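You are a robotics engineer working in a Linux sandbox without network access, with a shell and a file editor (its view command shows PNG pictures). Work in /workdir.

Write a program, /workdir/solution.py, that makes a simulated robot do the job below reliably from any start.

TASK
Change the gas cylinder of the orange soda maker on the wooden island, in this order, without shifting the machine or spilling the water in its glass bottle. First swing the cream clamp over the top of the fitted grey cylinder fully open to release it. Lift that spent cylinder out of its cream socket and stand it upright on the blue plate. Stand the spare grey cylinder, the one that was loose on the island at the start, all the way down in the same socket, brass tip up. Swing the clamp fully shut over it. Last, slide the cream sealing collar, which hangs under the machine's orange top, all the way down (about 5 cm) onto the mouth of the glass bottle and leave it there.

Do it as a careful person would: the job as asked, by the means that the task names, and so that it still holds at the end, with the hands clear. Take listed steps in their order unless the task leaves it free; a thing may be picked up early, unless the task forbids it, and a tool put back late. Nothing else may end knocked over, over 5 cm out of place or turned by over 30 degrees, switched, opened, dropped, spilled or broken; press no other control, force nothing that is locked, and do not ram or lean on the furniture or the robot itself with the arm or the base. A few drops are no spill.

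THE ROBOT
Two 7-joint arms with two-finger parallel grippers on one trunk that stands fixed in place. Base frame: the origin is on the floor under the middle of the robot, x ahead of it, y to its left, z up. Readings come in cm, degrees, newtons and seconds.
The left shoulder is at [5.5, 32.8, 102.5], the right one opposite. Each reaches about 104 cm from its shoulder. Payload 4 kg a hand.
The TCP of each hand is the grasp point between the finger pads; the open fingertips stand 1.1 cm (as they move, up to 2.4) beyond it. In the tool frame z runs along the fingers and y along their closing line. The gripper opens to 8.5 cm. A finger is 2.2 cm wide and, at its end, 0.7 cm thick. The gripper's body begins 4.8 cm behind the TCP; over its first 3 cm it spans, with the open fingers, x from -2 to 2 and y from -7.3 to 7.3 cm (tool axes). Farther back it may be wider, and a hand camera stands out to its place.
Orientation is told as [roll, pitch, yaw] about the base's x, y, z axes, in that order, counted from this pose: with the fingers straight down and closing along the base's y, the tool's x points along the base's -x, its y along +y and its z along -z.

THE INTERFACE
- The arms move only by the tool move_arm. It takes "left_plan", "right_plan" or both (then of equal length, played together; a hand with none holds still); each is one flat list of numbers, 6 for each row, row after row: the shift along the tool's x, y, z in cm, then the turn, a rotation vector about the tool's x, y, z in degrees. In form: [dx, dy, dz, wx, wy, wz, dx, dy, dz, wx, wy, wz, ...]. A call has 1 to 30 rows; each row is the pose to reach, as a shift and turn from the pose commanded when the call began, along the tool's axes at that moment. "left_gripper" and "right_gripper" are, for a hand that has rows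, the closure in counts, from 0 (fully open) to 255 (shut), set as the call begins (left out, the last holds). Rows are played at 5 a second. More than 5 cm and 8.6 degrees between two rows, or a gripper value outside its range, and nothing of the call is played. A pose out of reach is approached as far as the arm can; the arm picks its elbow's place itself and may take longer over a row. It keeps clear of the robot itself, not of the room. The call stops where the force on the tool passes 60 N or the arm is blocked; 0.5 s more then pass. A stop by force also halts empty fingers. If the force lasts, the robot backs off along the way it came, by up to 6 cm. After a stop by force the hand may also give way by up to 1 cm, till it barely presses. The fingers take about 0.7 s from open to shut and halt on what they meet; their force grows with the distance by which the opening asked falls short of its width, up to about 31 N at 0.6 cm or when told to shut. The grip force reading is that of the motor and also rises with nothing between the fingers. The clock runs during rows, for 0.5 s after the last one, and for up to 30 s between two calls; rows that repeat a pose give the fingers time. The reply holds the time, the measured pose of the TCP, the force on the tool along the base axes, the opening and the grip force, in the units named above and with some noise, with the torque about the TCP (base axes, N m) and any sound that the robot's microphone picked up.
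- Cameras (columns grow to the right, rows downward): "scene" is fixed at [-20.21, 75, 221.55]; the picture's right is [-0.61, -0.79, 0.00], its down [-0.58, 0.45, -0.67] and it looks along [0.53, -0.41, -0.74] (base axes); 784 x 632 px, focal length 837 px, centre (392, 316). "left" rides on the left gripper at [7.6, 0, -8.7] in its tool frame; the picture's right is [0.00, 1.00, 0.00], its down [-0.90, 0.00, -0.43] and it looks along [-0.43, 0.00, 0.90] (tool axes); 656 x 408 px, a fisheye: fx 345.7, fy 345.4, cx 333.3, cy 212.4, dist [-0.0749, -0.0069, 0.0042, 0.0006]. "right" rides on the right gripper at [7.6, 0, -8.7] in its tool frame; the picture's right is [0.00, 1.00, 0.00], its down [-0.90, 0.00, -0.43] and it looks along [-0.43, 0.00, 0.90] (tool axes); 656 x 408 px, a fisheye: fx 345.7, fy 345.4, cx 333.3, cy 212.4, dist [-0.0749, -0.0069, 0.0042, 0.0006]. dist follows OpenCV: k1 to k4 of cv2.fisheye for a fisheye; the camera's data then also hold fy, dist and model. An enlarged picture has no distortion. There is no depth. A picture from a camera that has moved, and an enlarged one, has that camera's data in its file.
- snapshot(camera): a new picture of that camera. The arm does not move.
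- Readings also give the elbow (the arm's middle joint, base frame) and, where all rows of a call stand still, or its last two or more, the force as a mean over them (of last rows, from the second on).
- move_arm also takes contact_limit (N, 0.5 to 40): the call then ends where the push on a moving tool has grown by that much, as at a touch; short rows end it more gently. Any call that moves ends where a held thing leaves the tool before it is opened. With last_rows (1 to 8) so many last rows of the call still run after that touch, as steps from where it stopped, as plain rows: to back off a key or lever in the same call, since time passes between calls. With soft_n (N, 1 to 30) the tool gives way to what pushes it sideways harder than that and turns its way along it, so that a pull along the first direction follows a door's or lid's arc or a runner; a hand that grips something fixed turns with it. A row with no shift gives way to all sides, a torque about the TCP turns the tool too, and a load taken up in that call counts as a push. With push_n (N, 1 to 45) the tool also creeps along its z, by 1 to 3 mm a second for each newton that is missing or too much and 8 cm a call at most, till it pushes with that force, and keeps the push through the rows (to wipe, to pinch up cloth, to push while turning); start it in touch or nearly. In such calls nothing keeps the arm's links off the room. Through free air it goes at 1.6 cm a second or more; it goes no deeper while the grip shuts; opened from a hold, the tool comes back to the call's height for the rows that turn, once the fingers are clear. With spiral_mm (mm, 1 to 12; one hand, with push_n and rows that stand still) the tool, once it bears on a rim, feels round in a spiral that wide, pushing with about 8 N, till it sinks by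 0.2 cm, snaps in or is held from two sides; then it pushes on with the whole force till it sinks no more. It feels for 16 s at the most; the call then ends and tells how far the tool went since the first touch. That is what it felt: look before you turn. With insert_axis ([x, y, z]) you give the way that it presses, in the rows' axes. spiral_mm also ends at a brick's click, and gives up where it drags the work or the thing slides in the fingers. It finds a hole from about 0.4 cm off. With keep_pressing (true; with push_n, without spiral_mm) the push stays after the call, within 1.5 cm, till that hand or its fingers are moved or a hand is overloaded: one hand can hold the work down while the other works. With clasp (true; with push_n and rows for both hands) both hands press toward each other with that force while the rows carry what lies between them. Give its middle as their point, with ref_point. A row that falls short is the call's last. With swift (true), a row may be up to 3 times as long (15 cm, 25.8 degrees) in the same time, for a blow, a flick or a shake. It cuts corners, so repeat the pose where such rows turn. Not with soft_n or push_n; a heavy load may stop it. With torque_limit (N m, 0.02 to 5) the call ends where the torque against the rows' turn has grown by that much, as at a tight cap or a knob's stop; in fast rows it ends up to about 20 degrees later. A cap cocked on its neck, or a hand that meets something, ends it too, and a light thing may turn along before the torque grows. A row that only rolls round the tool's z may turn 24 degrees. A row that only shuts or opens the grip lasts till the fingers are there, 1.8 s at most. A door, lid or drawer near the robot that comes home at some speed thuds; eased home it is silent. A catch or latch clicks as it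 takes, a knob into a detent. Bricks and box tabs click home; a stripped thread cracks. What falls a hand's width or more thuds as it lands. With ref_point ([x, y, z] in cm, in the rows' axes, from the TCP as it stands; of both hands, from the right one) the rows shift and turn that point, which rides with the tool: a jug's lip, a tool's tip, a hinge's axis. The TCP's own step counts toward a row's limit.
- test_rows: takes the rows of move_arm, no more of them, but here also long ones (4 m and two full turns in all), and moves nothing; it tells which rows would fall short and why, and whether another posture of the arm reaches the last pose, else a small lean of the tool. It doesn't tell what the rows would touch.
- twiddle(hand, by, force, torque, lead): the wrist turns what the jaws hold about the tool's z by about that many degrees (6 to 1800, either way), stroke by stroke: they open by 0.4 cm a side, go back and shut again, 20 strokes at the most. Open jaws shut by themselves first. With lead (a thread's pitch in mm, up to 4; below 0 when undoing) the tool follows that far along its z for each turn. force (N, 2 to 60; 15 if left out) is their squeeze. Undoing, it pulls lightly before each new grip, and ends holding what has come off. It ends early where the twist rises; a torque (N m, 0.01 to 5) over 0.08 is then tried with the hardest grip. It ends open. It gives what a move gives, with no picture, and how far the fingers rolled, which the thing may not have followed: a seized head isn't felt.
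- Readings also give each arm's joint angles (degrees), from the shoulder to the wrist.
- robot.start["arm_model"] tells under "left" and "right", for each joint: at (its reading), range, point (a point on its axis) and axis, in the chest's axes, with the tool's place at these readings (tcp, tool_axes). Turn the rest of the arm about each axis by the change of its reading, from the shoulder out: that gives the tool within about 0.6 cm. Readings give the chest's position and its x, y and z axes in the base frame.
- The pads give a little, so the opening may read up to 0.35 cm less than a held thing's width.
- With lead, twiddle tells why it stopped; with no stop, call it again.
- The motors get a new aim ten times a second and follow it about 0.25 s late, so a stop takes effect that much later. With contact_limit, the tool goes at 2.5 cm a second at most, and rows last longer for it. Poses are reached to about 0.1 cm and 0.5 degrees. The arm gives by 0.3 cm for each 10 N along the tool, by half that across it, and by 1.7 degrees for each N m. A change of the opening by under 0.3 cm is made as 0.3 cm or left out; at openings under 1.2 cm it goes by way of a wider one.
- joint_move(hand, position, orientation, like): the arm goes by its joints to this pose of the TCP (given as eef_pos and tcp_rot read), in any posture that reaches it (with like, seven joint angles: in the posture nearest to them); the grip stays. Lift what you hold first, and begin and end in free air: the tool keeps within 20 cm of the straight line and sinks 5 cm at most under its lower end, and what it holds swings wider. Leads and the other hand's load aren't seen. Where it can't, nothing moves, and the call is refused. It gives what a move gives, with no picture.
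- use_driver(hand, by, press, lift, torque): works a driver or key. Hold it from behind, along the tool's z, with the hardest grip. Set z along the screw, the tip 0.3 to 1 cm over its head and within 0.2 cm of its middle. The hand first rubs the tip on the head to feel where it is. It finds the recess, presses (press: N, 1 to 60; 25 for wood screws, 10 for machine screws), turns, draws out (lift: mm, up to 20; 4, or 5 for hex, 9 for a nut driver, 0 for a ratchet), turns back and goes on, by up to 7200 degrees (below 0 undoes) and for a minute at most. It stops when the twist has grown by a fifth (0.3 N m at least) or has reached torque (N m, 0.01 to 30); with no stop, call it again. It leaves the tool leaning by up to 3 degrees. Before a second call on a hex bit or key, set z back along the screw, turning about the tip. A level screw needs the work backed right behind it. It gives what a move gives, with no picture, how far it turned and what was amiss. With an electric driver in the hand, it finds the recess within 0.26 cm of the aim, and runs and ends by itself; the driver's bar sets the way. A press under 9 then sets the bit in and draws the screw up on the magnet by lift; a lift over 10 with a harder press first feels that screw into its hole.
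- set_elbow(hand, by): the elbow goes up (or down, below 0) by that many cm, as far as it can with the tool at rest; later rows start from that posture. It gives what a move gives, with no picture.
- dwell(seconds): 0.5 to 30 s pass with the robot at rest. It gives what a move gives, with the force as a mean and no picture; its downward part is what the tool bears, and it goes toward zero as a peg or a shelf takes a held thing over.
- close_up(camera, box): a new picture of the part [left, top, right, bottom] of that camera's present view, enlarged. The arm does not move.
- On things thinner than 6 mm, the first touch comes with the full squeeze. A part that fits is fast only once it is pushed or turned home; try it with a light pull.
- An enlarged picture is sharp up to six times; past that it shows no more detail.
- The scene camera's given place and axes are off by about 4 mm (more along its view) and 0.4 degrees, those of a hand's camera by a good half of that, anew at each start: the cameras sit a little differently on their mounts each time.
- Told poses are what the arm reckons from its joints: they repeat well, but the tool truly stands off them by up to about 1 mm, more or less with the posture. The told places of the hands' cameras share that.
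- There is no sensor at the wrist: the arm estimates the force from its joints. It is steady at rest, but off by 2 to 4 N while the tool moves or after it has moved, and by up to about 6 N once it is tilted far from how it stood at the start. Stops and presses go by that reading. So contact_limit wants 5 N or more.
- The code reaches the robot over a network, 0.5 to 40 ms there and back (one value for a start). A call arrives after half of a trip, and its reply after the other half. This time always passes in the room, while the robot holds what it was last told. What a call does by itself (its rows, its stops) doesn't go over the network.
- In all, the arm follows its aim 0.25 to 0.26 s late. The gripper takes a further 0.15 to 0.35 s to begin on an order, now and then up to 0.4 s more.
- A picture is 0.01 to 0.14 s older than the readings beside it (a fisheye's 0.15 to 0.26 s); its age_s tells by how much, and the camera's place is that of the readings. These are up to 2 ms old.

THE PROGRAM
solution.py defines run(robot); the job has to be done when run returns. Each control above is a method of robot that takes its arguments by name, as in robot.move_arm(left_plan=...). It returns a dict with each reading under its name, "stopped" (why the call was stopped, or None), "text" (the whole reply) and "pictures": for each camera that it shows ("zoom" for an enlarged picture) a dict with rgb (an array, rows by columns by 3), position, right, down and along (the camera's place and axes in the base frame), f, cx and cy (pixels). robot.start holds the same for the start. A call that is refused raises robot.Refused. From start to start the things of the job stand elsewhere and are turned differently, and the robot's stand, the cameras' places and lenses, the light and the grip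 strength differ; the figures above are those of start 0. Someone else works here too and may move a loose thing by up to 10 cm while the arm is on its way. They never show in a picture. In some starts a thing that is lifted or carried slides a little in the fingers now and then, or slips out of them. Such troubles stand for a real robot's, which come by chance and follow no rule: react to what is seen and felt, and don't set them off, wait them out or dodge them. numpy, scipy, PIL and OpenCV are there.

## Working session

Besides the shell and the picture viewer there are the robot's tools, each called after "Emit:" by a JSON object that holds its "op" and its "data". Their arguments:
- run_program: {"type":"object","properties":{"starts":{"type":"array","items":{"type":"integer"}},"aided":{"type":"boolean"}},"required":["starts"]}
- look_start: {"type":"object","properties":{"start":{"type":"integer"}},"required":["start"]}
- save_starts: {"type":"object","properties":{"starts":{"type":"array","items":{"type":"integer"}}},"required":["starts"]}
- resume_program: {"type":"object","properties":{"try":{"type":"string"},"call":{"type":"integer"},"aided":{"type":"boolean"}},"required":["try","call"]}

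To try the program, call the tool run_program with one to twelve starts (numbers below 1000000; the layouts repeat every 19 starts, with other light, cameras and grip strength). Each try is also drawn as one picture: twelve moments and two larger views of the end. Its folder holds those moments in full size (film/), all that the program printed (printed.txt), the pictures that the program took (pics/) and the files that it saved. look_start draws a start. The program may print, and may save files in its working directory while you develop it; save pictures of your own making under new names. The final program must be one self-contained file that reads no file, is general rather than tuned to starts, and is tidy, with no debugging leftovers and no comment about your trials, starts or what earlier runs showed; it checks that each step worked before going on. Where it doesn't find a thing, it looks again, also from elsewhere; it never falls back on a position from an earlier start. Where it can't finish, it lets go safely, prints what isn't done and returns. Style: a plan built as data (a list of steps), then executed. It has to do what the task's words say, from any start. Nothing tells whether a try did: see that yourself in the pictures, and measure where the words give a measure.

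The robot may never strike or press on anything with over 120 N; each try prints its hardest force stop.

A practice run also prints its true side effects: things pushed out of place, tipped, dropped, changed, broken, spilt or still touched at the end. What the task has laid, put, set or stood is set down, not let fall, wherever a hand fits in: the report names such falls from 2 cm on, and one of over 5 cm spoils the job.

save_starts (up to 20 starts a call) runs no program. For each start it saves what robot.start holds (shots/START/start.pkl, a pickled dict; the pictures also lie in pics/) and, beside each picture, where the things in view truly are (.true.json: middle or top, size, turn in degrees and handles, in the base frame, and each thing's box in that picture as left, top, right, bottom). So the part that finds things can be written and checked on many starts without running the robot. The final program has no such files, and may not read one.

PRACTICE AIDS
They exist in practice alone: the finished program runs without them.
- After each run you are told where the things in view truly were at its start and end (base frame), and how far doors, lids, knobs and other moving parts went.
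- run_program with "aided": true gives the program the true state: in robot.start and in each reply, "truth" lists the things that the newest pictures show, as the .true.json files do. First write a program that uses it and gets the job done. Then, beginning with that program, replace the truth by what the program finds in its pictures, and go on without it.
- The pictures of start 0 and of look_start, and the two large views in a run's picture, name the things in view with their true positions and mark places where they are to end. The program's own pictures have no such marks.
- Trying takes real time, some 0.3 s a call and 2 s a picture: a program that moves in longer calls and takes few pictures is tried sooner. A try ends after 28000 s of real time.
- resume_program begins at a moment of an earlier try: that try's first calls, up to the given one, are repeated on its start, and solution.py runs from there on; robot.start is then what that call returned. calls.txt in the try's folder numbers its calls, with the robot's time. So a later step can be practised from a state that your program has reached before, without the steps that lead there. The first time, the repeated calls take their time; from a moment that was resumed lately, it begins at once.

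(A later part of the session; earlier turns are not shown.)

```bash
cd /workdir; cat src/d_find.py src/e_arm.py
```

```text
# ---------------------------------------------------------------- finding the things

AROUND = heading(np.arange(0.0, 360.0, 22.5))


def disc_score(picture, covered, places, height, inner, outer, feature, full):
    """How much of a ring round each place is higher in the feature than a wider ring."""
    inside, inside_seen = picture.probe(places[:, None] + height * UP + inner * AROUND, covered)
    outside, outside_seen = picture.probe(places[:, None] + height * UP + outer * AROUND, covered)
    step = np.clip((feature(inside) - feature(outside)) / full, -1.0, 1.0)
    return (step * (inside_seen & outside_seen)).mean(axis=1)


def machine_score(picture, covered, places):
    return disc_score(picture, covered, places, 32.0, 4.5, 12.0, pinkness, 0.3)


def plate_score(picture, covered, places):
    return disc_score(picture, covered, places, 1.5, 8.5, 12.5, blueness, 0.8)


def cylinder_score(picture, covered, places):
    """How much the picture shows a grey column with a brass tip at each place."""
    aside = 4.6 * unit(np.cross(places - picture.eye, UP))[:, None]
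    axis = places[:, None] + np.arange(3.0, 26.0, 2.0)[:, None] * UP
    (body, seen), (left, left_seen), (right, right_seen) = (
        picture.probe(axis + side * aside, covered) for side in (0, -1, 1))
    tip, tip_seen = picture.probe(places + 29.0 * UP, covered)
    grey = np.clip((blueness(body) - np.median(blueness(body)) - 0.25) / 0.25, -1.0, 1.0)
    edge = np.minimum(np.where(left_seen, contrast(body, left), 0.3), np.where(right_seen, contrast(body, right), 0.3))
    column = (np.minimum(grey, edge / 0.4 - 0.2) * seen).mean(axis=1)
    brass = np.clip((blueness(body[:, -1]) - blueness(tip)) / 0.4 - 1.0, -1.0, 1.0) * (tip_seen & seen[:, -1])
    return column + 0.4 * np.minimum(brass, 2.0 * grey[:, -1])


def likely_places(pictures, score, area, others):
    """The best few peaks of a score, summed over the pictures, within an area of the island's top."""
    xs, ys = (np.arange(low, high, 1.25) for low, high in area)
    places = np.stack(np.meshgrid(xs, ys, [WORKTOP]), axis=-1).reshape(-1, 3)
    parts = [part for other in others for part in other.parts()]
    total = sum(ndimage.maximum_filter(score(picture, picture.covered(parts), places).reshape(len(ys), -1), 3)
                for picture in pictures)
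    tall = [shape for other in others for shape in other.obstacles() if shape[-1] > WORKTOP + 3.0]
    if score is cylinder_score:
        total *= distances(np.c_[places + 2.0 * UP, 0.0 * places[:, 0]], tall).reshape(total.shape) > 2.0
    total = ndimage.gaussian_filter(total, 1.5)
    peaks = np.flatnonzero((total == ndimage.maximum_filter(total, 5)) & (total > 0.05))
    return places[peaks[np.argsort(-total.ravel()[peaks])[:5]]]


def machine_guesses(pictures, machine, top):
    """The machine with its orange top over the given place, in the turns that match the edges best."""
    def merit(guess):
        strength = np.concatenate([Outline(picture, guess, []).edges(5).max(axis=1) for picture in pictures])
        return -(strength / (strength + 0.3)).sum() / (len(strength) + 20)

    return sorted((replace(machine.at(top - 10.2 * heading(yaw)), yaw=yaw) for yaw in range(0, 360, 15)), key=merit)[:6]


def sighting(pictures, thing, doubt, others):
    """The convincing fit from the nearest camera, if there is one."""
    for picture in sorted(pictures, key=lambda picture: np.linalg.norm(picture.eye - thing.place)):
        found = fit(picture, thing, doubt, others)
        if found.convincing:
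            return found
    return None


def seek(pictures, thing, area, others):
    """Find a thing of the given kind anywhere within the area."""
    score = {Machine: machine_score, Plate: plate_score, Cylinder: cylinder_score}[type(thing)]
    for place in likely_places(pictures, score, area, others):
        if isinstance(thing, Machine):
            guesses, doubt = machine_guesses(pictures, thing, place), {"x": 2.0, "y": 2.0, "yaw": 8.0}
        else:
            guesses, doubt = [thing.at((*place[:2], thing.z))], {"x": 2.0, "y": 2.0}
        for guess in guesses:
            found = sighting(pictures, guess, doubt, others)
            if found:
                return found
    return None


def gauge(picture, machine, part, values, doubt, others):
    """The machine with its clamp or collar where the picture shows it, or None."""
    fits = [fit(picture, replace(machine, **{part: value}), {"x": 0.2, "y": 0.2, "z": 0.2, "yaw": 0.3, part: doubt}, others)
            for value in values]
    best = max(fits, key=lambda found: found.merit)
    return best.thing if best.convincing else None


# ---------------------------------------------------------------- model of an arm

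OPEN_GAP = 8.5
TRAVEL_MARGIN = 4.5
ELBOW_WEIGHT, WRIST_WEIGHT, HAND_WEIGHT = 19.4, 19.1, 10.7      # the arm's weight, shared out to three points
SHOULDER_TORQUE = 34.4                          # N m, with a small reserve
HAND_BULK = [0, 1, 8, 9, 16, 18, 20, 21, 23]    # the few spheres that outline the hand
LINKS = list(range(24, 33))                     # forearm, elbow and upper arm


def hand_spheres(gap):
    """The gripper with its camera as spheres (x, y, z, radius) in the tool frame."""
    shut = 1.0 - min(gap / OPEN_GAP, 1.0)
    tip = 1.1 + 1.3 * np.sin(shut * np.pi / 2)
    paired = [(0.0, gap / 2 + 0.35, tip - 0.9, 1.1), (0.0, gap / 2 + 0.55, tip - 2.6, 1.15),
              (0.0, gap / 2 + 1.6, tip - 4.8, 1.6), (0.0, 5.8 - 2.6 * shut, -6.5 + 1.8 * shut, 1.8),
              (0.0, 5.6 - 0.9 * shut, -8.8 + 2.3 * shut, 1.7), (0.0, 3.2 - 2.2 * shut, -5.8 + 1.2 * shut, 1.9),
              (0.0, 1.8, -7.4, 2.6), (5.5, 2.5, -15.2, 2.4)]
    single = [(0.0, 0.0, z, 4.0) for z in (-12.0, -15.0, -18.0)] + [(0.0, 0.0, z, 4.5) for z in (-22.0, -26.0)]
    single += [(0.0, 0.0, -31.0, 5.8), (-4.0, 0.0, -10.1, 2.4), (8.1, 0.0, -9.9, 2.2)]
    return np.array([(x, side * y, z, radius) for x, y, z, radius in paired for side in (1, -1)] + single)


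def chain(points, directions, angles):
    """Turn an arm about its joints' axes: the hand's turn and shift, and where the axes then lie."""
    axes, shift, new_points, new_directions = np.eye(3), np.zeros((*angles.shape[:-1], 3)), [], []
    for index, (point, direction) in enumerate(zip(points, directions)):
        new_points.append(axes @ point + shift)
        new_directions.append(axes @ direction + 0.0 * shift)
        axes = axes @ turn(direction, angles[..., index])
        shift = new_points[-1] - axes @ point
    return axes, shift, np.stack(new_points, -2), np.stack(new_directions, -2)


class ArmModel:
    """Kinematics of one arm, which stands straight up at zero. All methods work on arrays of postures."""

    def __init__(self, start, side):
        given = start["arm_model"][side]
        chest, origin = np.array(start["chest axes"]).T, np.array(start["chest position"])
        self.low, self.high = np.array(given["range"]).T
        self.low[3] = 15.0      # a straight elbow can hardly be steered
        axes, shift, points, directions = chain(np.array(given["point"]) @ chest.T + origin,
                                                unit(np.array(given["axis"]) @ chest.T), -np.array(given["at"]))
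        self.directions = np.rint(directions)
        self.senses = self.directions.sum(axis=1)
        self.upright_tool = np.rint(axes @ chest @ np.array(given["tool_axes"]).T)
        self.shoulder = np.r_[points[0, :2], points[1, 2]]
        top = (axes @ (chest @ given["tcp"] + origin) + shift)[2]
        self.upper, self.lower, self.hand = np.diff([*points[[1, 3, 5], 2], top])
        self.points = self.shoulder + np.cumsum([0, 0, 0, self.upper, 0, self.lower, 0])[:, None] * UP

    def forward(self, joints):
        """TCP, tool axes, and the places of the joints."""
        axes, shift, points, _ = chain(self.points, self.directions, joints)
        return axes @ (self.points[-1] + self.hand * UP) + shift, axes @ self.upright_tool, points

    def posture(self, position, axes, swivel=0.0, wrist=-1.0):
        """Elbow-up joint angles for tool poses, with the upper arm rolled by swivel; NaN out of reach."""
        reach = position - self.hand * axes[..., 2] - self.shoulder
        with np.errstate(invalid="ignore"):
            bend = np.arccos(((reach ** 2).sum(-1) - self.upper ** 2 - self.lower ** 2) / (2 * self.upper * self.lower))
            ahead = self.lower * np.sin(bend) * np.cos(np.radians(swivel))
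            aside = self.lower * np.sin(bend) * np.sin(np.radians(swivel))
            along = self.upper + self.lower * np.cos(bend)
            lean = np.arccos(reach[..., 2] / np.hypot(ahead, along)) - np.arctan2(ahead, along)
            swing = (np.arctan2(reach[..., 1], reach[..., 0])
                     - np.arctan2(aside, ahead * np.cos(lean) + along * np.sin(lean)))
        swing, lean, bend = np.degrees([swing, lean, bend])
        forearm = turn(UP, swing) @ turn((0, 1, 0), lean) @ turn(UP, swivel + 0 * bend) @ turn((0, 1, 0), bend)
        rest = np.swapaxes(forearm, -1, -2) @ axes @ self.upright_tool.T
        wrist_joints = np.degrees([np.arctan2(wrist * rest[..., 1, 2], wrist * rest[..., 0, 2]),
                                   wrist * np.arccos(np.clip(rest[..., 2, 2], -1, 1)),
                                   np.arctan2(wrist * rest[..., 2, 1], -wrist * rest[..., 2, 0])])
        return np.stack([wrap(swing), lean, swivel + 0 * bend, bend, *wrist_joints], -1) * self.senses

    def shoulder_torque(self, joints, load):
        """What the arm's own weight and a load ask of the joint that raises the upper arm, in N m."""
        tcp, _, points = self.forward(joints)
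        moment = (ELBOW_WEIGHT * (points[..., 3, :] - self.shoulder) + WRIST_WEIGHT * (points[..., 5, :] - self.shoulder)
                  + (HAND_WEIGHT + load) * (tcp - self.shoulder))
        return np.abs((moment * heading(joints[..., 0] * self.senses[0])).sum(axis=-1)) / 100.0

    def slack(self, joints):
        """Distance of each posture from the nearest joint limit."""
        return np.minimum(joints - self.low, self.high - joints).min(axis=-1)

    def spheres(self, joints, gap):
        """The hand, then the forearm and the upper arm, as spheres in the base frame."""
        tcp, tool, points = self.forward(joints)
        hand = hand_spheres(gap)
        links = [(3, 5, share, 4.9) for share in (0.8, 0.62, 0.44, 0.26)] + [(3, 3, 0.0, 7.0)]
        links += [(1, 3, share, 5.4) for share in (0.8, 0.6, 0.4, 0.2)]
        links += [(1, 1, 0.0, 6.5)]
        first, second, share, radius = map(np.array, zip(*links))
        centres = np.concatenate([tcp[..., None, :] + hand[:, :3] @ np.swapaxes(tool, -1, -2),
                                  points[..., first, :] + share[:, None] * (points[..., second, :] - points[..., first, :])],
                                 axis=-2)
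        radii = np.broadcast_to(np.r_[hand[:, 3], radius], centres.shape[:-1])
        return np.concatenate([centres, radii[..., None]], axis=-1)


def distances(spheres, obstacles):
    """Gap between every sphere and the nearest of the prisms."""
    x, y, z, size = np.moveaxis(spheres.astype(np.float32), -1, 0)
    nearest = np.full(x.shape, 99.0, np.float32)
    for middle_x, middle_y, cos, sin, half_x, half_y, radius, bottom, top in np.array(obstacles, np.float32):
        along = np.abs((x - middle_x) * cos + (y - middle_y) * sin) - half_x
        across = np.abs((y - middle_y) * cos - (x - middle_x) * sin) - half_y
        beside = np.maximum(np.hypot(np.maximum(along, 0), np.maximum(across, 0)) - radius, 0)
        nearest = np.minimum(nearest, np.hypot(beside, np.maximum(np.maximum(bottom - z, z - top), 0)))
    return nearest - size


class Space:
    """What one arm has to keep clear of: the things, the island, the robot and the room."""

    def __init__(self, model, obstacles, other_arm):
        self.model, self.obstacles = model, obstacles
        self.surroundings = [prism(ball, ball[2] - ball[3], ball[2] + ball[3], ball[3])
                             for ball in other_arm[HAND_BULK + LINKS]]
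        self.surroundings += [prism((-5.5, 0), 0.0, 150.0, 3.0), prism((-2, 0), 147.0, 162.0, half=(8.5, 8.5)),
                              prism(model.shoulder * [1, -1, 1], 0.0, 108.0, 6.0),
                              prism((0, 0), 0.0, WORKTOP - 2.0, 400.0),
                              prism((-125, 0), 0.0, 250.0, half=(100.0, 300.0)),
                              prism((0, 205), 0.0, 250.0, half=(300.0, 100.0)),
                              prism((0, -205), 0.0, 250.0, half=(300.0, 100.0))]

    def clearance(self, joints, gap):
        """Least room around the arm in each posture; nearness to a joint's limit counts as little room.

        The links' places are less sure than the hand's, so their room is counted short.
        """
        spheres = self.model.spheres(joints, gap)
        room = distances(spheres, self.obstacles)
        room[..., LINKS] -= 1.5
        around = distances(spheres[..., HAND_BULK + LINKS, :], self.surroundings) - 2.0
        hand, upper_arm = spheres[..., HAND_BULK, None, :], spheres[..., None, -4:, :]
        own = np.linalg.norm(hand[..., :3] - upper_arm[..., :3], axis=-1) - hand[..., 3] - upper_arm[..., 3] - 2.0
        return np.nan_to_num(np.min([room[..., :-1].min(axis=-1), around.min(axis=-1), own.min(axis=(-1, -2)),
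                                     self.model.slack(joints) / 3.0], axis=0), nan=-9.0)

    def route(self, start, goal, gap):
        """Postures that lead from start to goal through free air, joined by straight joint motion."""
        ends = np.array([start, goal])
        room_at_ends = self.clearance(ends, gap)

        def free(postures):
            from_ends = joint_distance(postures[:, None], ends)
            wanted = np.minimum((room_at_ends - 0.4 + 0.08 * from_ends).min(axis=1), TRAVEL_MARGIN)
            return self.clearance(postures, gap) >= wanted

        random = np.random.default_rng(0)
        for spread in (25.0, 45.0, 70.0):
            stops = start + random.uniform(-0.2, 1.2, (500, 1)).clip(0, 1) * (goal - start)
            stops += random.normal(0.0, spread, stops.shape) * random.uniform(0.15, 1.0, (len(stops), 1))
            nodes = np.vstack([ends, stops[free(stops)][:200]])
            lengths, proven = joint_distance(nodes[:, None], nodes) + 5.0, set()
            for _ in range(700):
                path = trace(dijkstra(csr_matrix(lengths), indices=0, return_predecessors=True)[1], 1)
                if len(path) < 2:
                    break
                for first, second in zip(path, path[1:]):
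                    if (first, second) not in proven:
                        count = int(lengths[first, second] / 1.5) + 2
                        if not free(np.linspace(nodes[first], nodes[second], count)).all():
                            lengths[first, second] = lengths[second, first] = 0.0
                            break
                        proven.add((first, second))
                else:
                    return nodes[path]
        raise Trouble("the arm finds no free way")


def joint_distance(first, second):
    """Difference of postures in degrees, where the joints that swing more of the arm count more."""
    return np.linalg.norm((first - second) * [1.0, 1.0, 0.7, 0.8, 0.45, 0.45, 0.2], axis=-1)


def trace(previous, node):
    """The nodes of a shortest way through a graph, given its last one and each node's predecessor."""
    path = [node]
    while previous[path[-1]] >= 0:
        path.append(previous[path[-1]])
    return path[::-1]
```

```bash
cd /workdir; cat src/f_hand.py src/g_plan.py
```

```text
# ---------------------------------------------------------------- driving an arm

HANGING = np.diag([-1.0, 1.0, -1.0])    # tool axes at which the told orientation is zero
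OPEN, SHUT = 0, 255
HARDEST_PUSH = 46.0


class Hand:
    """One arm of the robot, with its latest readings."""

    def __init__(self, robot, side):
        self.robot, self.side = robot, side
        self.model = ArmModel(robot.start, side)
        self.clicks = 0
        self.inserted = 0.0     # how far the fingers have to draw back to be in free air
        self.read(robot.start)

    def read(self, reply):
        self.position, angles, self.joints, self.force, self.gap = (
            np.array(reply[f"{self.side}_{name}"], float)
            for name in ("eef_pos", "tcp_rot", "joint angles", "ft_force", "finger_gap"))
        self.axes = Rotation.from_euler("xyz", angles, degrees=True).as_matrix() @ HANGING
        self.clicks += "heard: click" in reply["text"]
        self.stopped = reply["stopped"]

    @property
    def spheres(self):
        return self.model.spheres(self.joints, self.gap) + np.r_[self.position - self.model.forward(self.joints)[0], 0.0]

    @property
    def yaw(self):
        return np.degrees(np.arctan2(self.axes[1, 2], self.axes[0, 2]))

    @property
    def posture(self):
        """The model's joint angles for the present pose; they differ a little from the real arm's."""
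        _, _, swivel, _, _, bend, _ = self.joints * self.model.senses
        posture = self.model.posture(self.position, self.axes, swivel, np.sign(bend))
        return posture if np.abs(posture - self.joints).max() < 20.0 else self.joints

    def viewpoint(self, x, y, z, yaw, pitch):
        """Posture for a pose that is given for the left hand and mirrored for the right."""
        mirror = np.sign(self.model.shoulder[1])
        return self.model.posture(np.array([x, mirror * y, z]), aim(mirror * yaw, pitch), 0.0, 1.0)

    def move(self, poses, step=2.0, closure=None, **limits):
        """Lead the tool through poses (position, axes), step cm to a row; False if it was stopped."""
        rows, (position, axes) = [], (self.position, self.axes)
        for next_position, next_axes in poses:
            twist = rotation_between(axes, next_axes)
            count = int(max(np.linalg.norm(next_position - position), np.linalg.norm(twist) / 2.0) / step) + 1
            rows += [(position + share * (next_position - position),
                      axes @ Rotation.from_rotvec(share * twist, degrees=True).as_matrix())
                     for share in np.arange(1, count + 1) / count]
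            position, axes = next_position, next_axes
        if closure is not None:
            limits[f"{self.side}_gripper"] = closure
        for first in range(0, len(rows), 30):
            plan = [float(number) for position, axes in rows[first:first + 30]
                    for number in (*(position - self.position) @ self.axes, *rotation_between(self.axes, axes))]
            self.read(self.robot.move_arm(**{f"{self.side}_plan": plan}, **limits))
            if self.stopped:
                return False
        return True

    def shift(self, offset, step=2.0, **limits):
        return self.move([(self.position + offset, self.axes)], step, **limits)

    def advance(self, position, axes):
        """Feel the way forward to a pose among the things."""
        start = self.position
        arrived = self.move([(position, axes)] * 2, 0.5, contact_limit=8.0)
        self.inserted += (self.position - start) @ self.axes[:, 2]
        if not arrived:
            raise Changed(f"the {self.side} hand met something")

    def withdraw(self):
        if self.inserted > 0.0:
            self.shift(-self.inserted * self.axes[:, 2], 1.0)
        self.inserted = 0.0

    def pause(self):
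        """Stand still, so that the force is read at rest and a picture is sharp."""
        self.read(self.robot.dwell(seconds=0.5))

    def set_fingers(self, closure):
        self.move([(self.position, self.axes)] * 8, closure=closure)

    def hold_elbow(self, swivel):
        """Undo the elbow's drift, so that the arm keeps the posture that was planned."""
        postures = np.array([self.posture, self.model.posture(self.position, self.axes, swivel)])
        if abs(postures[1, 2] - postures[0, 2]) > 4.0:
            elbows = self.model.forward(postures)[2][:, 3]
            self.read(self.robot.set_elbow(hand=self.side, by=float(elbows[1, 2] - elbows[0, 2])))

    def swing_to(self, joints):
        """Go to a nearby posture by the joints or, where that is refused, lead the tool along the same way."""
        position, axes, _ = self.model.forward(joints)
        with warnings.catch_warnings():
            warnings.simplefilter("ignore")
            angles = Rotation.from_matrix(axes @ HANGING).as_euler("xyz", degrees=True)
        try:
            self.read(self.robot.joint_move(hand=self.side, position=position.tolist(),
                                            orientation=angles.tolist(), like=joints.tolist()))
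        except self.robot.Refused:
            self.move(zip(*self.model.forward(np.linspace(self.posture, joints, 5)[1:])[:2]))
        if self.stopped:
            raise Trouble(f"the {self.side} arm met something on its way")

    def press_home(self, clicks_before, depth):
        """Press down in small steps, by depth at most, until a click was heard and the part stands firm."""
        lowest, enough = self.position[2] - depth, HARDEST_PUSH
        while self.position[2] > lowest and self.force[2] < enough and not self.stopped:
            if self.clicks > clicks_before:
                enough = min(enough, self.force[2] + 5.0)
            self.move([(self.position - 0.15 * UP, self.axes)] * 3)

    def rise(self, height):
        """Lift the tool off a part; the arm has to unbend first, so this may take a few moves."""
        goal = self.position + height * UP
        for _ in range(4):
            if self.position[2] < goal[2] - 0.4:
                self.move([(goal, self.axes)], 0.6)


# ---------------------------------------------------------------- planning pushes

STICK = np.array([1.1, 1.25, 1.2])      # half sizes of the shut fingertips, along the tool's axes
STICK_MIDDLE = 1.4                      # how far their middle lies beyond the TCP
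STAND_OFF = 10.0


def clamp_stroke(start, end):
    """Points of the clamp to be touched, with its normals there, from just clear of it to the end angle."""
    face = -1.0 if end > start else 1.0
    angles = np.r_[start, np.linspace(start, end, 10)]
    swing = turn((0, 1, 0), angles)
    normals = face * swing @ UP
    points = HINGE - (7.5 - 0.008 * angles)[:, None] * swing[..., 0] + (face < 0) * CLAMP_THICKNESS * normals
    points[0] += (1.1 + 0.25 * face) * normals[0]
    return points, normals


def collar_stroke(start, end):
    depths = np.r_[start - 1.3, np.linspace(start, end, 3)]
    return HANDLE_TOP - depths[:, None] * UP, np.tile(UP, (len(depths), 1))


def stick_path(machine, stroke, axes):
    """TCP places for a push with shut fingers: the way in, the stroke, and the way out."""
    points, normals = stroke
    points, normals = np.vstack([points, points[-1] + 1.8 * normals[-1]]), np.vstack([normals, normals[-1]])
    normals = normals @ machine.axes.T
    ahead = axes[..., None, :, 2]
    touching = machine.point(points) + normals * (np.abs(normals @ axes) @ STICK)[..., None] - STICK_MIDDLE * ahead
    back = np.array([1.0, 0.65, 0.3])[:, None] * STAND_OFF * ahead
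    return np.concatenate([touching[..., :1, :] - back, touching, touching[..., -1:, :] - back[..., ::-1, :]], axis=-2)


def plan_push(space, joints, machine, stroke, slants, rolls):
    """Merit, tool axes and first posture of the best way for one arm to make the stroke from beside the machine."""
    side, slant, pitch, roll, swivel, wrist = np.array(list(itertools.product(
        (-1, 1), slants, (0, 10, 20, 30, 45), rolls, (0, -25, 25, -50, 50), (-1, 1))), float).T
    axes = aim(machine.yaw + side * (90.0 + slant), pitch, roll)
    postures = space.model.posture(stick_path(machine, stroke, axes), axes[:, None], swivel[:, None], wrist[:, None])
    smooth = np.abs(np.diff(postures, axis=1)).max(axis=(1, 2)) < 30.0
    room = np.full(postures.shape[:2], -9.0)
    room[smooth] = np.minimum(space.clearance(postures[smooth], 0.0), 2.5)
    merit = (0.6 * room.min(axis=1) + room.mean(axis=1) + 0.015 * np.abs(postures[..., 5]).min(axis=1).clip(0, 25)
             - 0.012 * (pitch + np.abs(roll)) - 0.004 * (np.abs(slant) + np.abs(swivel))
             - 0.002 * joint_distance(postures[:, 0], joints))
    merit = np.where(room.min(axis=1) > 0.3, merit, -np.inf)
    best = merit.argmax()
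    return merit[best], axes[best], postures[best, 0]


# ---------------------------------------------------------------- planning carries

CELL = 2.5
YAWS = np.arange(-162.0, 163.0, 6.0)
SWIVELS = (30.0, 55.0, -30.0)
LOW_CARRY = 1.5
LOAD = np.array([(0, 0, height, CYLINDER_RADIUS) for height in (3, 10, 17, 24)] + [(0, 0, 29.0, 1.2)])
EASY_WAY, EXTRA_GRIP = 300.0, 120.0     # costs, in cm of free carrying


def grasp_pose(feet, yaws, back=0.0):
    """Poses of a level hand round upright cylinders, or drawn back from there."""
    return feet + GRIP_HEIGHT * UP - back * heading(yaws), aim(yaws)


@dataclass(frozen=True)
class Way:
    """Places of a carried cylinder's foot with the hand's yaw at each, and where it is then to stand."""
    cost: float
    chart: "CarryMap" = None
    feet: np.ndarray = None
    yaws: np.ndarray = None
    goal: np.ndarray = None
    final: bool = True      # or else the cylinder is to be gripped anew at the goal


class CarryMap:
    """Where one arm, with its elbow swung out by swivel, can hold a cylinder upright low over the island."""

    def __init__(self, world, hand, swivel, without):
        self.hand, self.swivel, self.table = hand, swivel, world.machine.z
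        self.space = world.space(hand, without)
        self.edges = ConvexHull(world.island[:, :2]).equations
        low, high = (np.rint((bound(world.island, axis=0) - world.machine.place) / CELL) for bound in (np.min, np.max))
        cells = np.stack(np.meshgrid(*(np.arange(low[k] - 3, high[k] + 4) for k in (0, 1)), [0.0], indexing="ij"), -1)
        self.feet = self.raised(world.machine.place + CELL * cells.reshape(-1, 3))
        room = self.room(self.feet[:, None], YAWS)
        toll = 1.0 + 0.5 * np.maximum(5.5 - room, 0.0) ** 2 + self.strain(self.feet[:, None], YAWS)
        toll += (0.5 * (self.feet[:, 2] - self.table - LOW_CARRY) + 2.0 * self.overhang(self.feet).clip(0, 4))[:, None]
        self.toll = np.where(room > 0.4, toll, np.inf).reshape(*cells.shape[:2], len(YAWS))

    def overhang(self, places):
        """How far places lie outside the part of the island that things have been seen on."""
        return (places[..., :2] @ self.edges[:, :2].T + self.edges[:, 2]).max(axis=-1)

    def raised(self, places):
        """The places at carrying height, which rises over the plate and the socket."""
        heights = np.full(len(places), self.table + LOW_CARRY)
        for shape in self.space.obstacles:
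            if shape[-1] < self.table + 10.0:
                gap = distances(np.c_[places[:, :2], np.tile([shape[-1], CYLINDER_RADIUS], (len(places), 1))], [shape])
                heights = np.maximum(heights, shape[-1] + 1.0 - 1.3 * np.maximum(gap - 2.5, 0.0))
        return np.c_[places[:, :2], heights]

    def postures(self, feet, yaws, back=0.0):
        return self.hand.model.posture(*grasp_pose(feet, yaws, back), self.swivel)

    def clearance(self, postures, gap):
        room = np.full(postures.shape[:-1], -9.0)
        usable = self.hand.model.slack(postures) > 0.0
        room[usable] = self.space.clearance(postures[usable], gap)
        return room

    def strain(self, feet, yaws):
        """Cost of a nearly straight elbow or wrist, and of a reach at which the shoulder can hardly lift the load."""
        postures = self.postures(feet, yaws)
        straight = 0.002 * (np.maximum([60.0, 30.0] - np.abs(postures[..., [3, 5]]), 0.0) ** 2).sum(axis=-1)
        reserve = SHOULDER_TORQUE - self.hand.model.shoulder_torque(postures, CYLINDER_WEIGHT)
        return np.where(reserve > 0.0, straight + np.maximum(2.0 - reserve, 0.0) ** 2, np.inf)

    def room(self, feet, yaws):
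        tall = [shape for shape in self.space.obstacles if shape[-1] >= self.table + 10.0]
        tall.append(prism(self.hand.model.shoulder, 0.0, 140.0, 8.0))
        load = distances(np.concatenate([feet, 0.0 * feet[..., :1]], axis=-1)[..., None, :] + LOAD, tall).min(axis=-1)
        return np.minimum(self.clearance(self.postures(feet, yaws), 2 * CYLINDER_RADIUS), load)

    def access(self, places):
        """Cost, for each place and yaw, of reaching round a standing cylinder with open fingers."""
        room = np.min([self.clearance(self.postures(places[:, None], YAWS, back), OPEN_GAP)
                       for back in np.linspace(0.0, STAND_OFF, 4)], axis=0)
        cost = 1.0 + 12.0 * np.maximum(3.5 - room, 0.0) ** 2 + 8.0 * self.strain(places[:, None], YAWS)
        return np.where(room > 0.4, cost, np.inf)

    def free_places(self):
        """Places on the island where a cylinder may stand for a while."""
        places = self.feet[self.overhang(self.feet) < -1.0] * [1, 1, 0] + self.table * UP
        return places[distances(np.c_[places + UP, 0.0 * places[:, 0]], self.space.obstacles) > 7.0]

    def nodes(self, places):
        nearest = np.linalg.norm(places[:, None, :2] - self.feet[:, :2], axis=-1).argmin(axis=1)
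        return nearest[:, None] * len(YAWS) + np.arange(len(YAWS))

    def spread(self, starts, start_costs):
        """Least cost of getting to each node from any of the starts, and the node before it on that way."""
        index = np.arange(self.toll.size).reshape(self.toll.shape)
        links = [(np.full(start_costs.shape, index.size), self.nodes(starts), start_costs)]
        for step in filter(any, itertools.product((-1, 0, 1), repeat=3)):
            first = tuple(slice(max(-move, 0), size - max(move, 0)) for move, size in zip(step, index.shape))
            second = tuple(slice(max(move, 0), size - max(-move, 0)) for move, size in zip(step, index.shape))
            length = np.linalg.norm(np.multiply(step, [CELL, CELL, 1.5]))
            links.append((index[first], index[second], length * self.toll[second]))
        tails, heads, costs = (np.concatenate([link[k].ravel() for link in links]) for k in range(3))
        real = np.isfinite(costs)
        graph = csr_matrix((costs[real], (tails[real], heads[real])), (index.size + 1, index.size + 1))
        return dijkstra(graph, indices=index.size, return_predecessors=True)

    def costs(self, places, goals):
        """Least cost of taking a cylinder from each of the places to one of the goals."""
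        return (self.spread(goals, self.access(goals))[0][self.nodes(places)] + self.access(places)).min(axis=1)

    def way(self, start, yaw, goals, onward=0.0):
        """The cheapest way to one of the goals, beginning at the given yaw or, with None, at any that has access."""
        totals, previous = self.spread(start[None], self.access(start[None]) if yaw is None
                                       else 1.0 + 2.0 * np.abs(YAWS - yaw) ** 1.5)
        ends = (totals[self.nodes(goals)] + self.access(goals)).T + onward
        turn_index, goal_index = np.unravel_index(ends.argmin(), ends.shape)
        if not np.isfinite(ends.min()):
            return Way(np.inf)
        cells, turns = np.divmod(trace(previous, self.nodes(goals)[goal_index, turn_index])[1:], len(YAWS))
        coarse = np.c_[self.feet[cells, :2], YAWS[turns]]
        coarse = np.vstack([[*start[:2], coarse[0, 2]], coarse[1:-1], [*goals[goal_index, :2], coarse[-1, 2]]])
        dense = ndimage.zoom(coarse, (3, 1), order=1, mode="nearest")
        padded = np.pad(dense, ((16, 16), (0, 0)), "reflect", reflect_type="odd")
        for blur in (4.0, 2.0, 0.5):
            smooth = ndimage.gaussian_filter1d(padded, blur, axis=0)[16:-16]
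            feet, yaws = self.raised(smooth), smooth[:, 2]
            if self.room(feet, yaws).min() > min(self.room(self.raised(dense), dense[:, 2]).min() - 0.2, 2.0):
                break
        return Way(ends.min(), self, feet, yaws, goals[goal_index])


def plan_transfer(world, name, goals, without=()):
    """The easiest way for a cylinder to one of the goals, or else to a free place from which that is easier."""
    def every_chart():
        return [CarryMap(world, hand, swivel, (name, *without)) for hand in world.hands for swivel in SWIVELS]

    def cheapest(ways):
        return min(ways, key=lambda way: way.cost)

    grip, start = world.grip, world.things[name].place
    charts = [CarryMap(world, grip.hand, grip.swivel, (name,))] if grip else every_chart()
    yaw = grip.hand.yaw if grip else None
    direct = cheapest(chart.way(start, yaw, goals) for chart in charts)
    places = charts[0].free_places()
    if direct.cost < EASY_WAY or not len(places):
        return direct
    onward = EXTRA_GRIP + np.min([chart.costs(places, goals) for chart in (every_chart() if grip else charts)], axis=0)
    return cheapest([direct] + [replace(chart.way(start, yaw, places, onward), final=False) for chart in charts])
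```

```bash
cd /workdir; cat src/h_world.py src/i_carry.py
```

```text
# ---------------------------------------------------------------- knowing the scene

REST = (44.0, 40.0, 141.0, -10.0, 35.0)     # x, y, z, yaw and pitch of a hand that is out of the way
VIEWPOINTS = [(38.0, 52.0, 141.0, 15.0, 55.0), (52.0, 22.0, 141.0, -20.0, 45.0),
              (62.0, 50.0, 141.0, -25.0, 50.0), (28.0, 58.0, 141.0, 45.0, 50.0)]
UNSEEN = prism((85.0, 0.0), 0.0, WORKTOP + 35.0, half=(57.0, 150.0))    # where things may be, until all are found
MOVED = 2.0                                 # a thing seen this far from its known place has been moved
NEAR, FAR = 16.0, 55.0                      # between these distances a hand's camera measures well
TITLES = {"machine": "soda maker", "plate": "blue plate", "spare": "spare cylinder", "spent": "spent cylinder"}


class World:
    """What is known of the things and the arms, and the means to look and to get about."""

    def __init__(self, robot):
        self.robot = robot
        self.hands = [Hand(robot, "left"), Hand(robot, "right")]
        self.things = {}
        self.grip = None                    # the hold on a cylinder, while one is in a hand
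        self.socket = None                  # where the fitted cylinder stood, as the hand that took it saw it
        self.island = np.zeros((0, 3))      # points of the island's top on which something has stood
        self.scene_correction = np.zeros(3)

    @property
    def machine(self):
        return self.things["machine"]

    @property
    def surveyed(self):
        return len(self.things) == len(TITLES)

    @property
    def free_hands(self):
        return [hand for hand in self.hands if not (self.grip and self.grip.hand is hand)]

    def other(self, hand):
        return self.hands[hand is self.hands[0]]

    def others(self, name):
        return [thing for key, thing in self.things.items() if key != name]

    def obstacles(self, without=()):
        """The things as obstacles, leaving out the named things and parts of the machine."""
        return [shape for name, thing in self.things.items() if name not in without for shape in thing.obstacles(without)]

    def note(self, name, thing):
        """Record where a standing thing is; a cylinder in the socket goes along with the machine."""
        if name == "machine":
            self.things.update({key: thing.fitted for key in self.things if self.in_socket(key)})
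        self.things[name] = thing
        footprint = (thing.point([(x, y, 0.0) for x in (-4.7, 18.8) for y in (-7.0, 7.0)]) if name == "machine"
                     else thing.place + (9.0 if name == "plate" else 5.0) * AROUND)
        self.island = np.vstack([self.island, footprint])

    def stands(self, name, height):
        return abs(self.things[name].z - self.machine.z - height) < 0.7

    def in_socket(self, name):
        return self.stands(name, SOCKET_FLOOR) and self.things[name].distance(self.machine.place) < 1.5

    def on_plate(self, name):
        return self.stands(name, PLATE_FLOOR) and self.things[name].distance(self.things["plate"].place) < 3.5

    def supported(self, name):
        """Whether a cylinder stands with its whole foot in the socket, on the plate or on the bare island."""
        foot = np.r_[self.things[name].place[:2], self.machine.z + 1.0, CYLINDER_RADIUS]
        on_island = self.stands(name, 0.0) and distances(foot[None], self.obstacles((name,)))[0] > 0.0
        return on_island or self.on_plate(name) or self.in_socket(name)

    def space(self, hand, without=(), other_at_rest=True):
        other = self.other(hand)
        return Space(hand.model, self.obstacles(without) + [UNSEEN] * (not self.surveyed),
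                     other.model.spheres(other.viewpoint(*REST), OPEN_GAP) if other_at_rest else other.spheres)

    def travel(self, hand, goal):
        """Take an empty hand to a posture, looking again on the way wherever it nears a thing."""
        hand.withdraw()
        stops = self.space(hand, other_at_rest=False).route(hand.posture, goal, hand.gap)
        for first, second in zip(stops, stops[1:]):
            for joints in np.linspace(first, second, int(joint_distance(first, second) / 22.0) + 2)[1:]:
                if self.surveyed and distances(hand.model.spheres(joints, hand.gap), self.obstacles()).min() < 12.0:
                    self.look(hand)
                hand.swing_to(joints)

    def resting(self, hand):
        return joint_distance(hand.joints, hand.viewpoint(*REST)) < 10.0

    def rest(self, hand):
        if not self.resting(hand):
            self.travel(hand, hand.viewpoint(*REST))

    def go_to_work(self, hand, posture, closure):
        self.rest(self.other(hand))
        self.travel(hand, posture)
        hand.set_fingers(closure)

    def picture(self, hand=None):
        """A new picture from a hand's camera, or else from the scene camera."""
        if hand:
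            hand.pause()
        camera = hand.side if hand else "scene"
        return Picture(self.robot.snapshot(camera=camera)["pictures"][camera],
                       np.vstack([each.spheres for each in self.hands]), 0.0 if hand else self.scene_correction)

    def find(self, name, pictures, reach=14.0):
        """Fit a known thing where it was, or else at a place nearby that the pictures bear out much better."""
        thing, others = self.things[name], self.others(name)
        found = sighting(pictures, thing, thing.DOUBT, others)
        if found or self.in_socket(name):
            return found
        middle = thing.point((10.2, 0.0, 0.0)) if name == "machine" else thing.place
        found = seek(pictures, thing, middle[:2, None] + [-reach, reach], others)
        if found and found.thing.distance(thing.place) > MOVED:
            new, old = (sum(fit(picture, guess, thing.DOUBT, others).merit for picture in pictures)
                        for guess in (found.thing, thing))
            return found if new > old + thing.LEAST_HITS else None
        return found

    def look(self, hand, needed=None, own=None):
        """Check the standing things in new pictures; the needed one has to be seen."""
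        pictures, changes = [own or self.picture(hand), self.picture()], []
        for name, thing in list(self.things.items()):
            if self.grip and name == self.grip.name:
                continue
            found = self.find(name, pictures)
            if not found and name == needed:
                found = self.find(name, [self.picture(self.other(hand))])
                if not found:
                    self.search(name, thing)
                    raise Changed(f"the {TITLES[name]} had to be sought from elsewhere")
            if found and found.thing.distance(thing.place) > MOVED:
                changes.append(TITLES[name])
                self.note(name, replace(found.thing, z=thing.z))
            elif found and NEAR < found.distance < FAR and (found.exact or name == needed):
                self.things[name] = replace(found.thing, z=thing.z)
        if changes:
            raise Changed(f"moved: the {' and the '.join(changes)}")

    def search(self, name, kind, pictures=()):
        """Find a thing anywhere on the island, taking the free hands to new viewpoints until it is seen."""
        pictures = list(pictures)
        for viewpoint in [None] * bool(pictures) + [REST] + VIEWPOINTS:
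            if viewpoint:
                for hand in self.free_hands:
                    with suppress(Trouble):
                        self.travel(hand, hand.viewpoint(*viewpoint))
                pictures += [self.picture()] + [self.picture(hand) for hand in self.free_hands]
            found = seek(pictures[-6:], kind, WORK_AREA, self.others(name))
            if found:
                return self.note(name, found.thing)
        raise Trouble(f"the {TITLES[name]} is nowhere to be seen")

    def align_scene_camera(self, picture):
        """Correct the scene camera's place, so that it sees the machine where the hands do."""
        found = fit(picture, self.machine, {"x": 1.5, "y": 1.5, "yaw": 0.5}, self.others("machine"))
        if found.convincing:
            self.scene_correction = self.scene_correction + self.machine.place - found.thing.place
            picture.eye += self.machine.place - found.thing.place


# ---------------------------------------------------------------- holding a cylinder

@dataclass(frozen=True)
class Hold:
    """How a cylinder lies between the pads of a hand."""
    hand: Hand
    height: float       # of the pads over its foot
    tilt: float         # about the pads' closing line
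    depth: float        # of its axis beyond the TCP
    aside: float = 0.0  # of its axis along the closing line

    LEAST_HITS = 40
    DOUBT = {"height": 0.4, "depth": 0.05, "aside": 0.1}

    @property
    def axis(self):
        return turn((0, 1, 0), self.tilt)[:, 0]

    @property
    def foot(self):
        return np.array([0.0, self.aside, self.depth]) - self.height * self.axis

    @property
    def place(self):
        return self.hand.position + self.hand.axes @ self.foot

    @property
    def cylinder(self):
        return Cylinder(*self.place, *np.degrees(np.arcsin((self.hand.axes @ self.axis)[:2])))

    def parts(self):
        return self.cylinder.parts()

    def pose(self, foot, yaw):
        """The tool pose that holds the cylinder upright with its foot at the given place."""
        axes = aim(yaw) @ turn((0, 1, 0), -self.tilt)
        return foot - axes @ self.foot, axes


class Grip:
    """Follows a cylinder from the moment it is gripped, by comparing how it looks with how it looked."""

    def __init__(self, world, hand, name, swivel):
        self.world, self.hand, self.name, self.swivel = world, hand, name, swivel
        up, foot = UP @ hand.axes, (world.things[name].place - hand.position) @ hand.axes
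        pad = foot - foot[0] / up[0] * up
        self.hold = Hold(hand, -foot[0], -np.degrees(np.arcsin(up[2])), pad[2])
        self.seen = fit(world.picture(hand), self.hold, {"height": 0.3, "depth": 0.2, "aside": 0.3}).thing
        self.unloaded = hand.force[2]

    @property
    def bearing(self):
        """Whether the hand carries the cylinder's weight."""
        return self.hand.force[2] < self.unloaded - 0.5 * CYLINDER_WEIGHT

    @property
    def sound(self):
        """Whether the cylinder still lies well enough in the hand for exact work."""
        return self.hold.height < HIGHEST_GRIP and abs(self.hold.tilt) < 3.0

    def see(self, picture):
        """The cylinder as it was, or else as slid along the pads or tilted about them, if that fits much better."""
        best = fit(picture, self.seen, Hold.DOUBT)
        for tilts, doubt in (((0.0,), Hold.DOUBT), ((-5.0, 5.0), {**Hold.DOUBT, "tilt": 2.0})):
            if not best.exact:
                fits = [fit(picture, moved(self.seen, ("height", "tilt"), change), doubt)
                        for change in itertools.product(np.arange(-1.0, 8.0), tilts)]
                best = max([best] + [found for found in fits if found.merit > best.merit + 20],
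                           key=lambda found: found.merit)
        return best

    def check(self):
        """Take up any clear slide or tilt of the cylinder in the hand; returns the hand's picture."""
        picture = self.world.picture(self.hand)
        found = self.see(picture)
        for name, least in (("height", 0.12), ("tilt", 2.0)):
            change = getattr(found.thing, name) - getattr(self.seen, name)
            if found.convincing and abs(change) > least:
                self.hold, self.seen = (moved(hold, [name], [change]) for hold in (self.hold, self.seen))
        self.world.things[self.name] = self.hold.cylinder
        return picture

    def lead(self, feet, yaws, step, **limits):
        """Take the upright cylinder's foot through the given places; False if the hand was stopped."""
        return self.hand.move([self.hold.pose(foot, yaw) for foot, yaw in zip(feet, yaws)], step, **limits)

    def go(self, foot, step, **limits):
        return self.lead([foot] * 2, [self.hand.yaw] * 2, step, **limits)

    def settle(self, foot, within, **limits):
        """Bring the foot close to a place; the arm gives way under the load, so this may take a few moves."""
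        for _ in range(4):
            if np.linalg.norm(self.hold.place - foot) < within or not self.go(foot, 0.4, **limits):
                break

    def lift(self, height):
        self.settle(np.r_[self.hold.place[:2], height], 0.3)


# ---------------------------------------------------------------- moving a cylinder

def way_for(world, name, goals):
    way = plan_transfer(world, name, goals)
    if not way.chart:
        raise Trouble(f"there is no free way for the {TITLES[name]}")
    return way


def pick_up(world, name, way):
    hand, yaw = way.chart.hand, way.yaws[0]
    world.go_to_work(hand, way.chart.postures(world.things[name].place, yaw, STAND_OFF), OPEN)
    for back in (5.5, 0.0):
        world.look(hand, name)
        hand.advance(*grasp_pose(world.things[name].place, yaw, back))
    world.look(hand, name)
    hand.set_fingers(SHUT)
    if abs(hand.gap - 2 * CYLINDER_RADIUS) > 0.5:
        hand.set_fingers(OPEN)
        raise Changed(f"the fingers did not close on the {TITLES[name]}")
    world.grip = Grip(world, hand, name, way.chart.swivel)
    if world.socket is None and name == "spent":
        # The pads centre the cylinder, so what looks like an offset is the camera's own.
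        world.socket = world.things[name].place - world.grip.seen.aside * hand.axes[:, 1]


def keep_watch(world, needed=None):
    """Make sure that the cylinder hangs in the hand and that the other things stand as known."""
    grip = world.grip
    stopped = grip.hand.stopped
    world.look(grip.hand, needed, grip.check())
    if stopped or not grip.bearing:
        raise Changed(f"the {TITLES[grip.name]} slipped or touched something")


def carry(world, way):
    """Take the held cylinder along a way, in short stretches with a look after each."""
    grip, hand = world.grip, world.grip.hand
    world.rest(world.other(hand))
    grip.lift(way.feet[0, 2])
    keep_watch(world)
    effort = np.cumsum(np.linalg.norm(np.diff(np.c_[way.feet, way.yaws / 3.0], axis=0), axis=1))
    for piece in np.split(np.arange(1, len(way.feet)), np.searchsorted(effort, np.arange(9.0, effort[-1] - 2.0, 9.0))):
        hand.hold_elbow(grip.swivel)
        grip.lead(way.feet[piece], way.yaws[piece], 0.9, contact_limit=7.0)
        keep_watch(world)


def lower(world, foot):
    """Lower the held cylinder until it touches; True if it then stands as deep as the given place."""
    grip, hand = world.grip, world.grip.hand
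    grip.go(foot - 0.7 * UP, 0.2, contact_limit=6.0)
    grip.check()
    if grip.hold.place[2] > foot[2] + 0.7:
        return False
    while grip.bearing and grip.hold.place[2] > foot[2] - 0.7 and not hand.stopped:
        hand.move([(hand.position - 0.1 * UP, hand.axes)] * 3)
    grip.check()
    return not grip.bearing


def let_go(world):
    """Open the fingers round a cylinder that stands, draw back, and see that it does stand."""
    grip, hand = world.grip, world.grip.hand
    if grip.hold.cylinder.lean > 1.5:
        grip.go(grip.hold.place, 0.2, contact_limit=8.0)
    world.note(grip.name, Cylinder(*grip.hold.place))
    hand.set_fingers(OPEN)
    world.grip, hand.inserted = None, STAND_OFF
    hand.withdraw()
    world.look(hand, grip.name)


def set_down(world, foot):
    if not lower(world, foot):
        raise Changed(f"the {TITLES[world.grip.name]} does not stand")
    let_go(world)


def put_aside(world):
    """Stand the held cylinder on the nearest safe place."""
    grip = world.grip
    grip.check()
    if grip.bearing or not world.supported(grip.name):
        way = way_for(world, grip.name, CarryMap(world, grip.hand, grip.swivel, (grip.name,)).free_places())
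        carry(world, way)
        set_down(world, way.goal)
    else:
        let_go(world)


def fetch(world, name, goals):
    """Bring a cylinder to above one of the goals, gripping it anew if it has slipped; returns that goal."""
    grip = world.grip
    if grip and (grip.name != name or not grip.sound or (not grip.bearing and world.supported(name))):
        put_aside(world)
    if not world.grip:
        pick_up(world, name, way_for(world, name, goals))
    way = way_for(world, name, goals)
    carry(world, way)
    if way.final:
        return way.goal
    set_down(world, way.goal)
    return fetch(world, name, goals)
```

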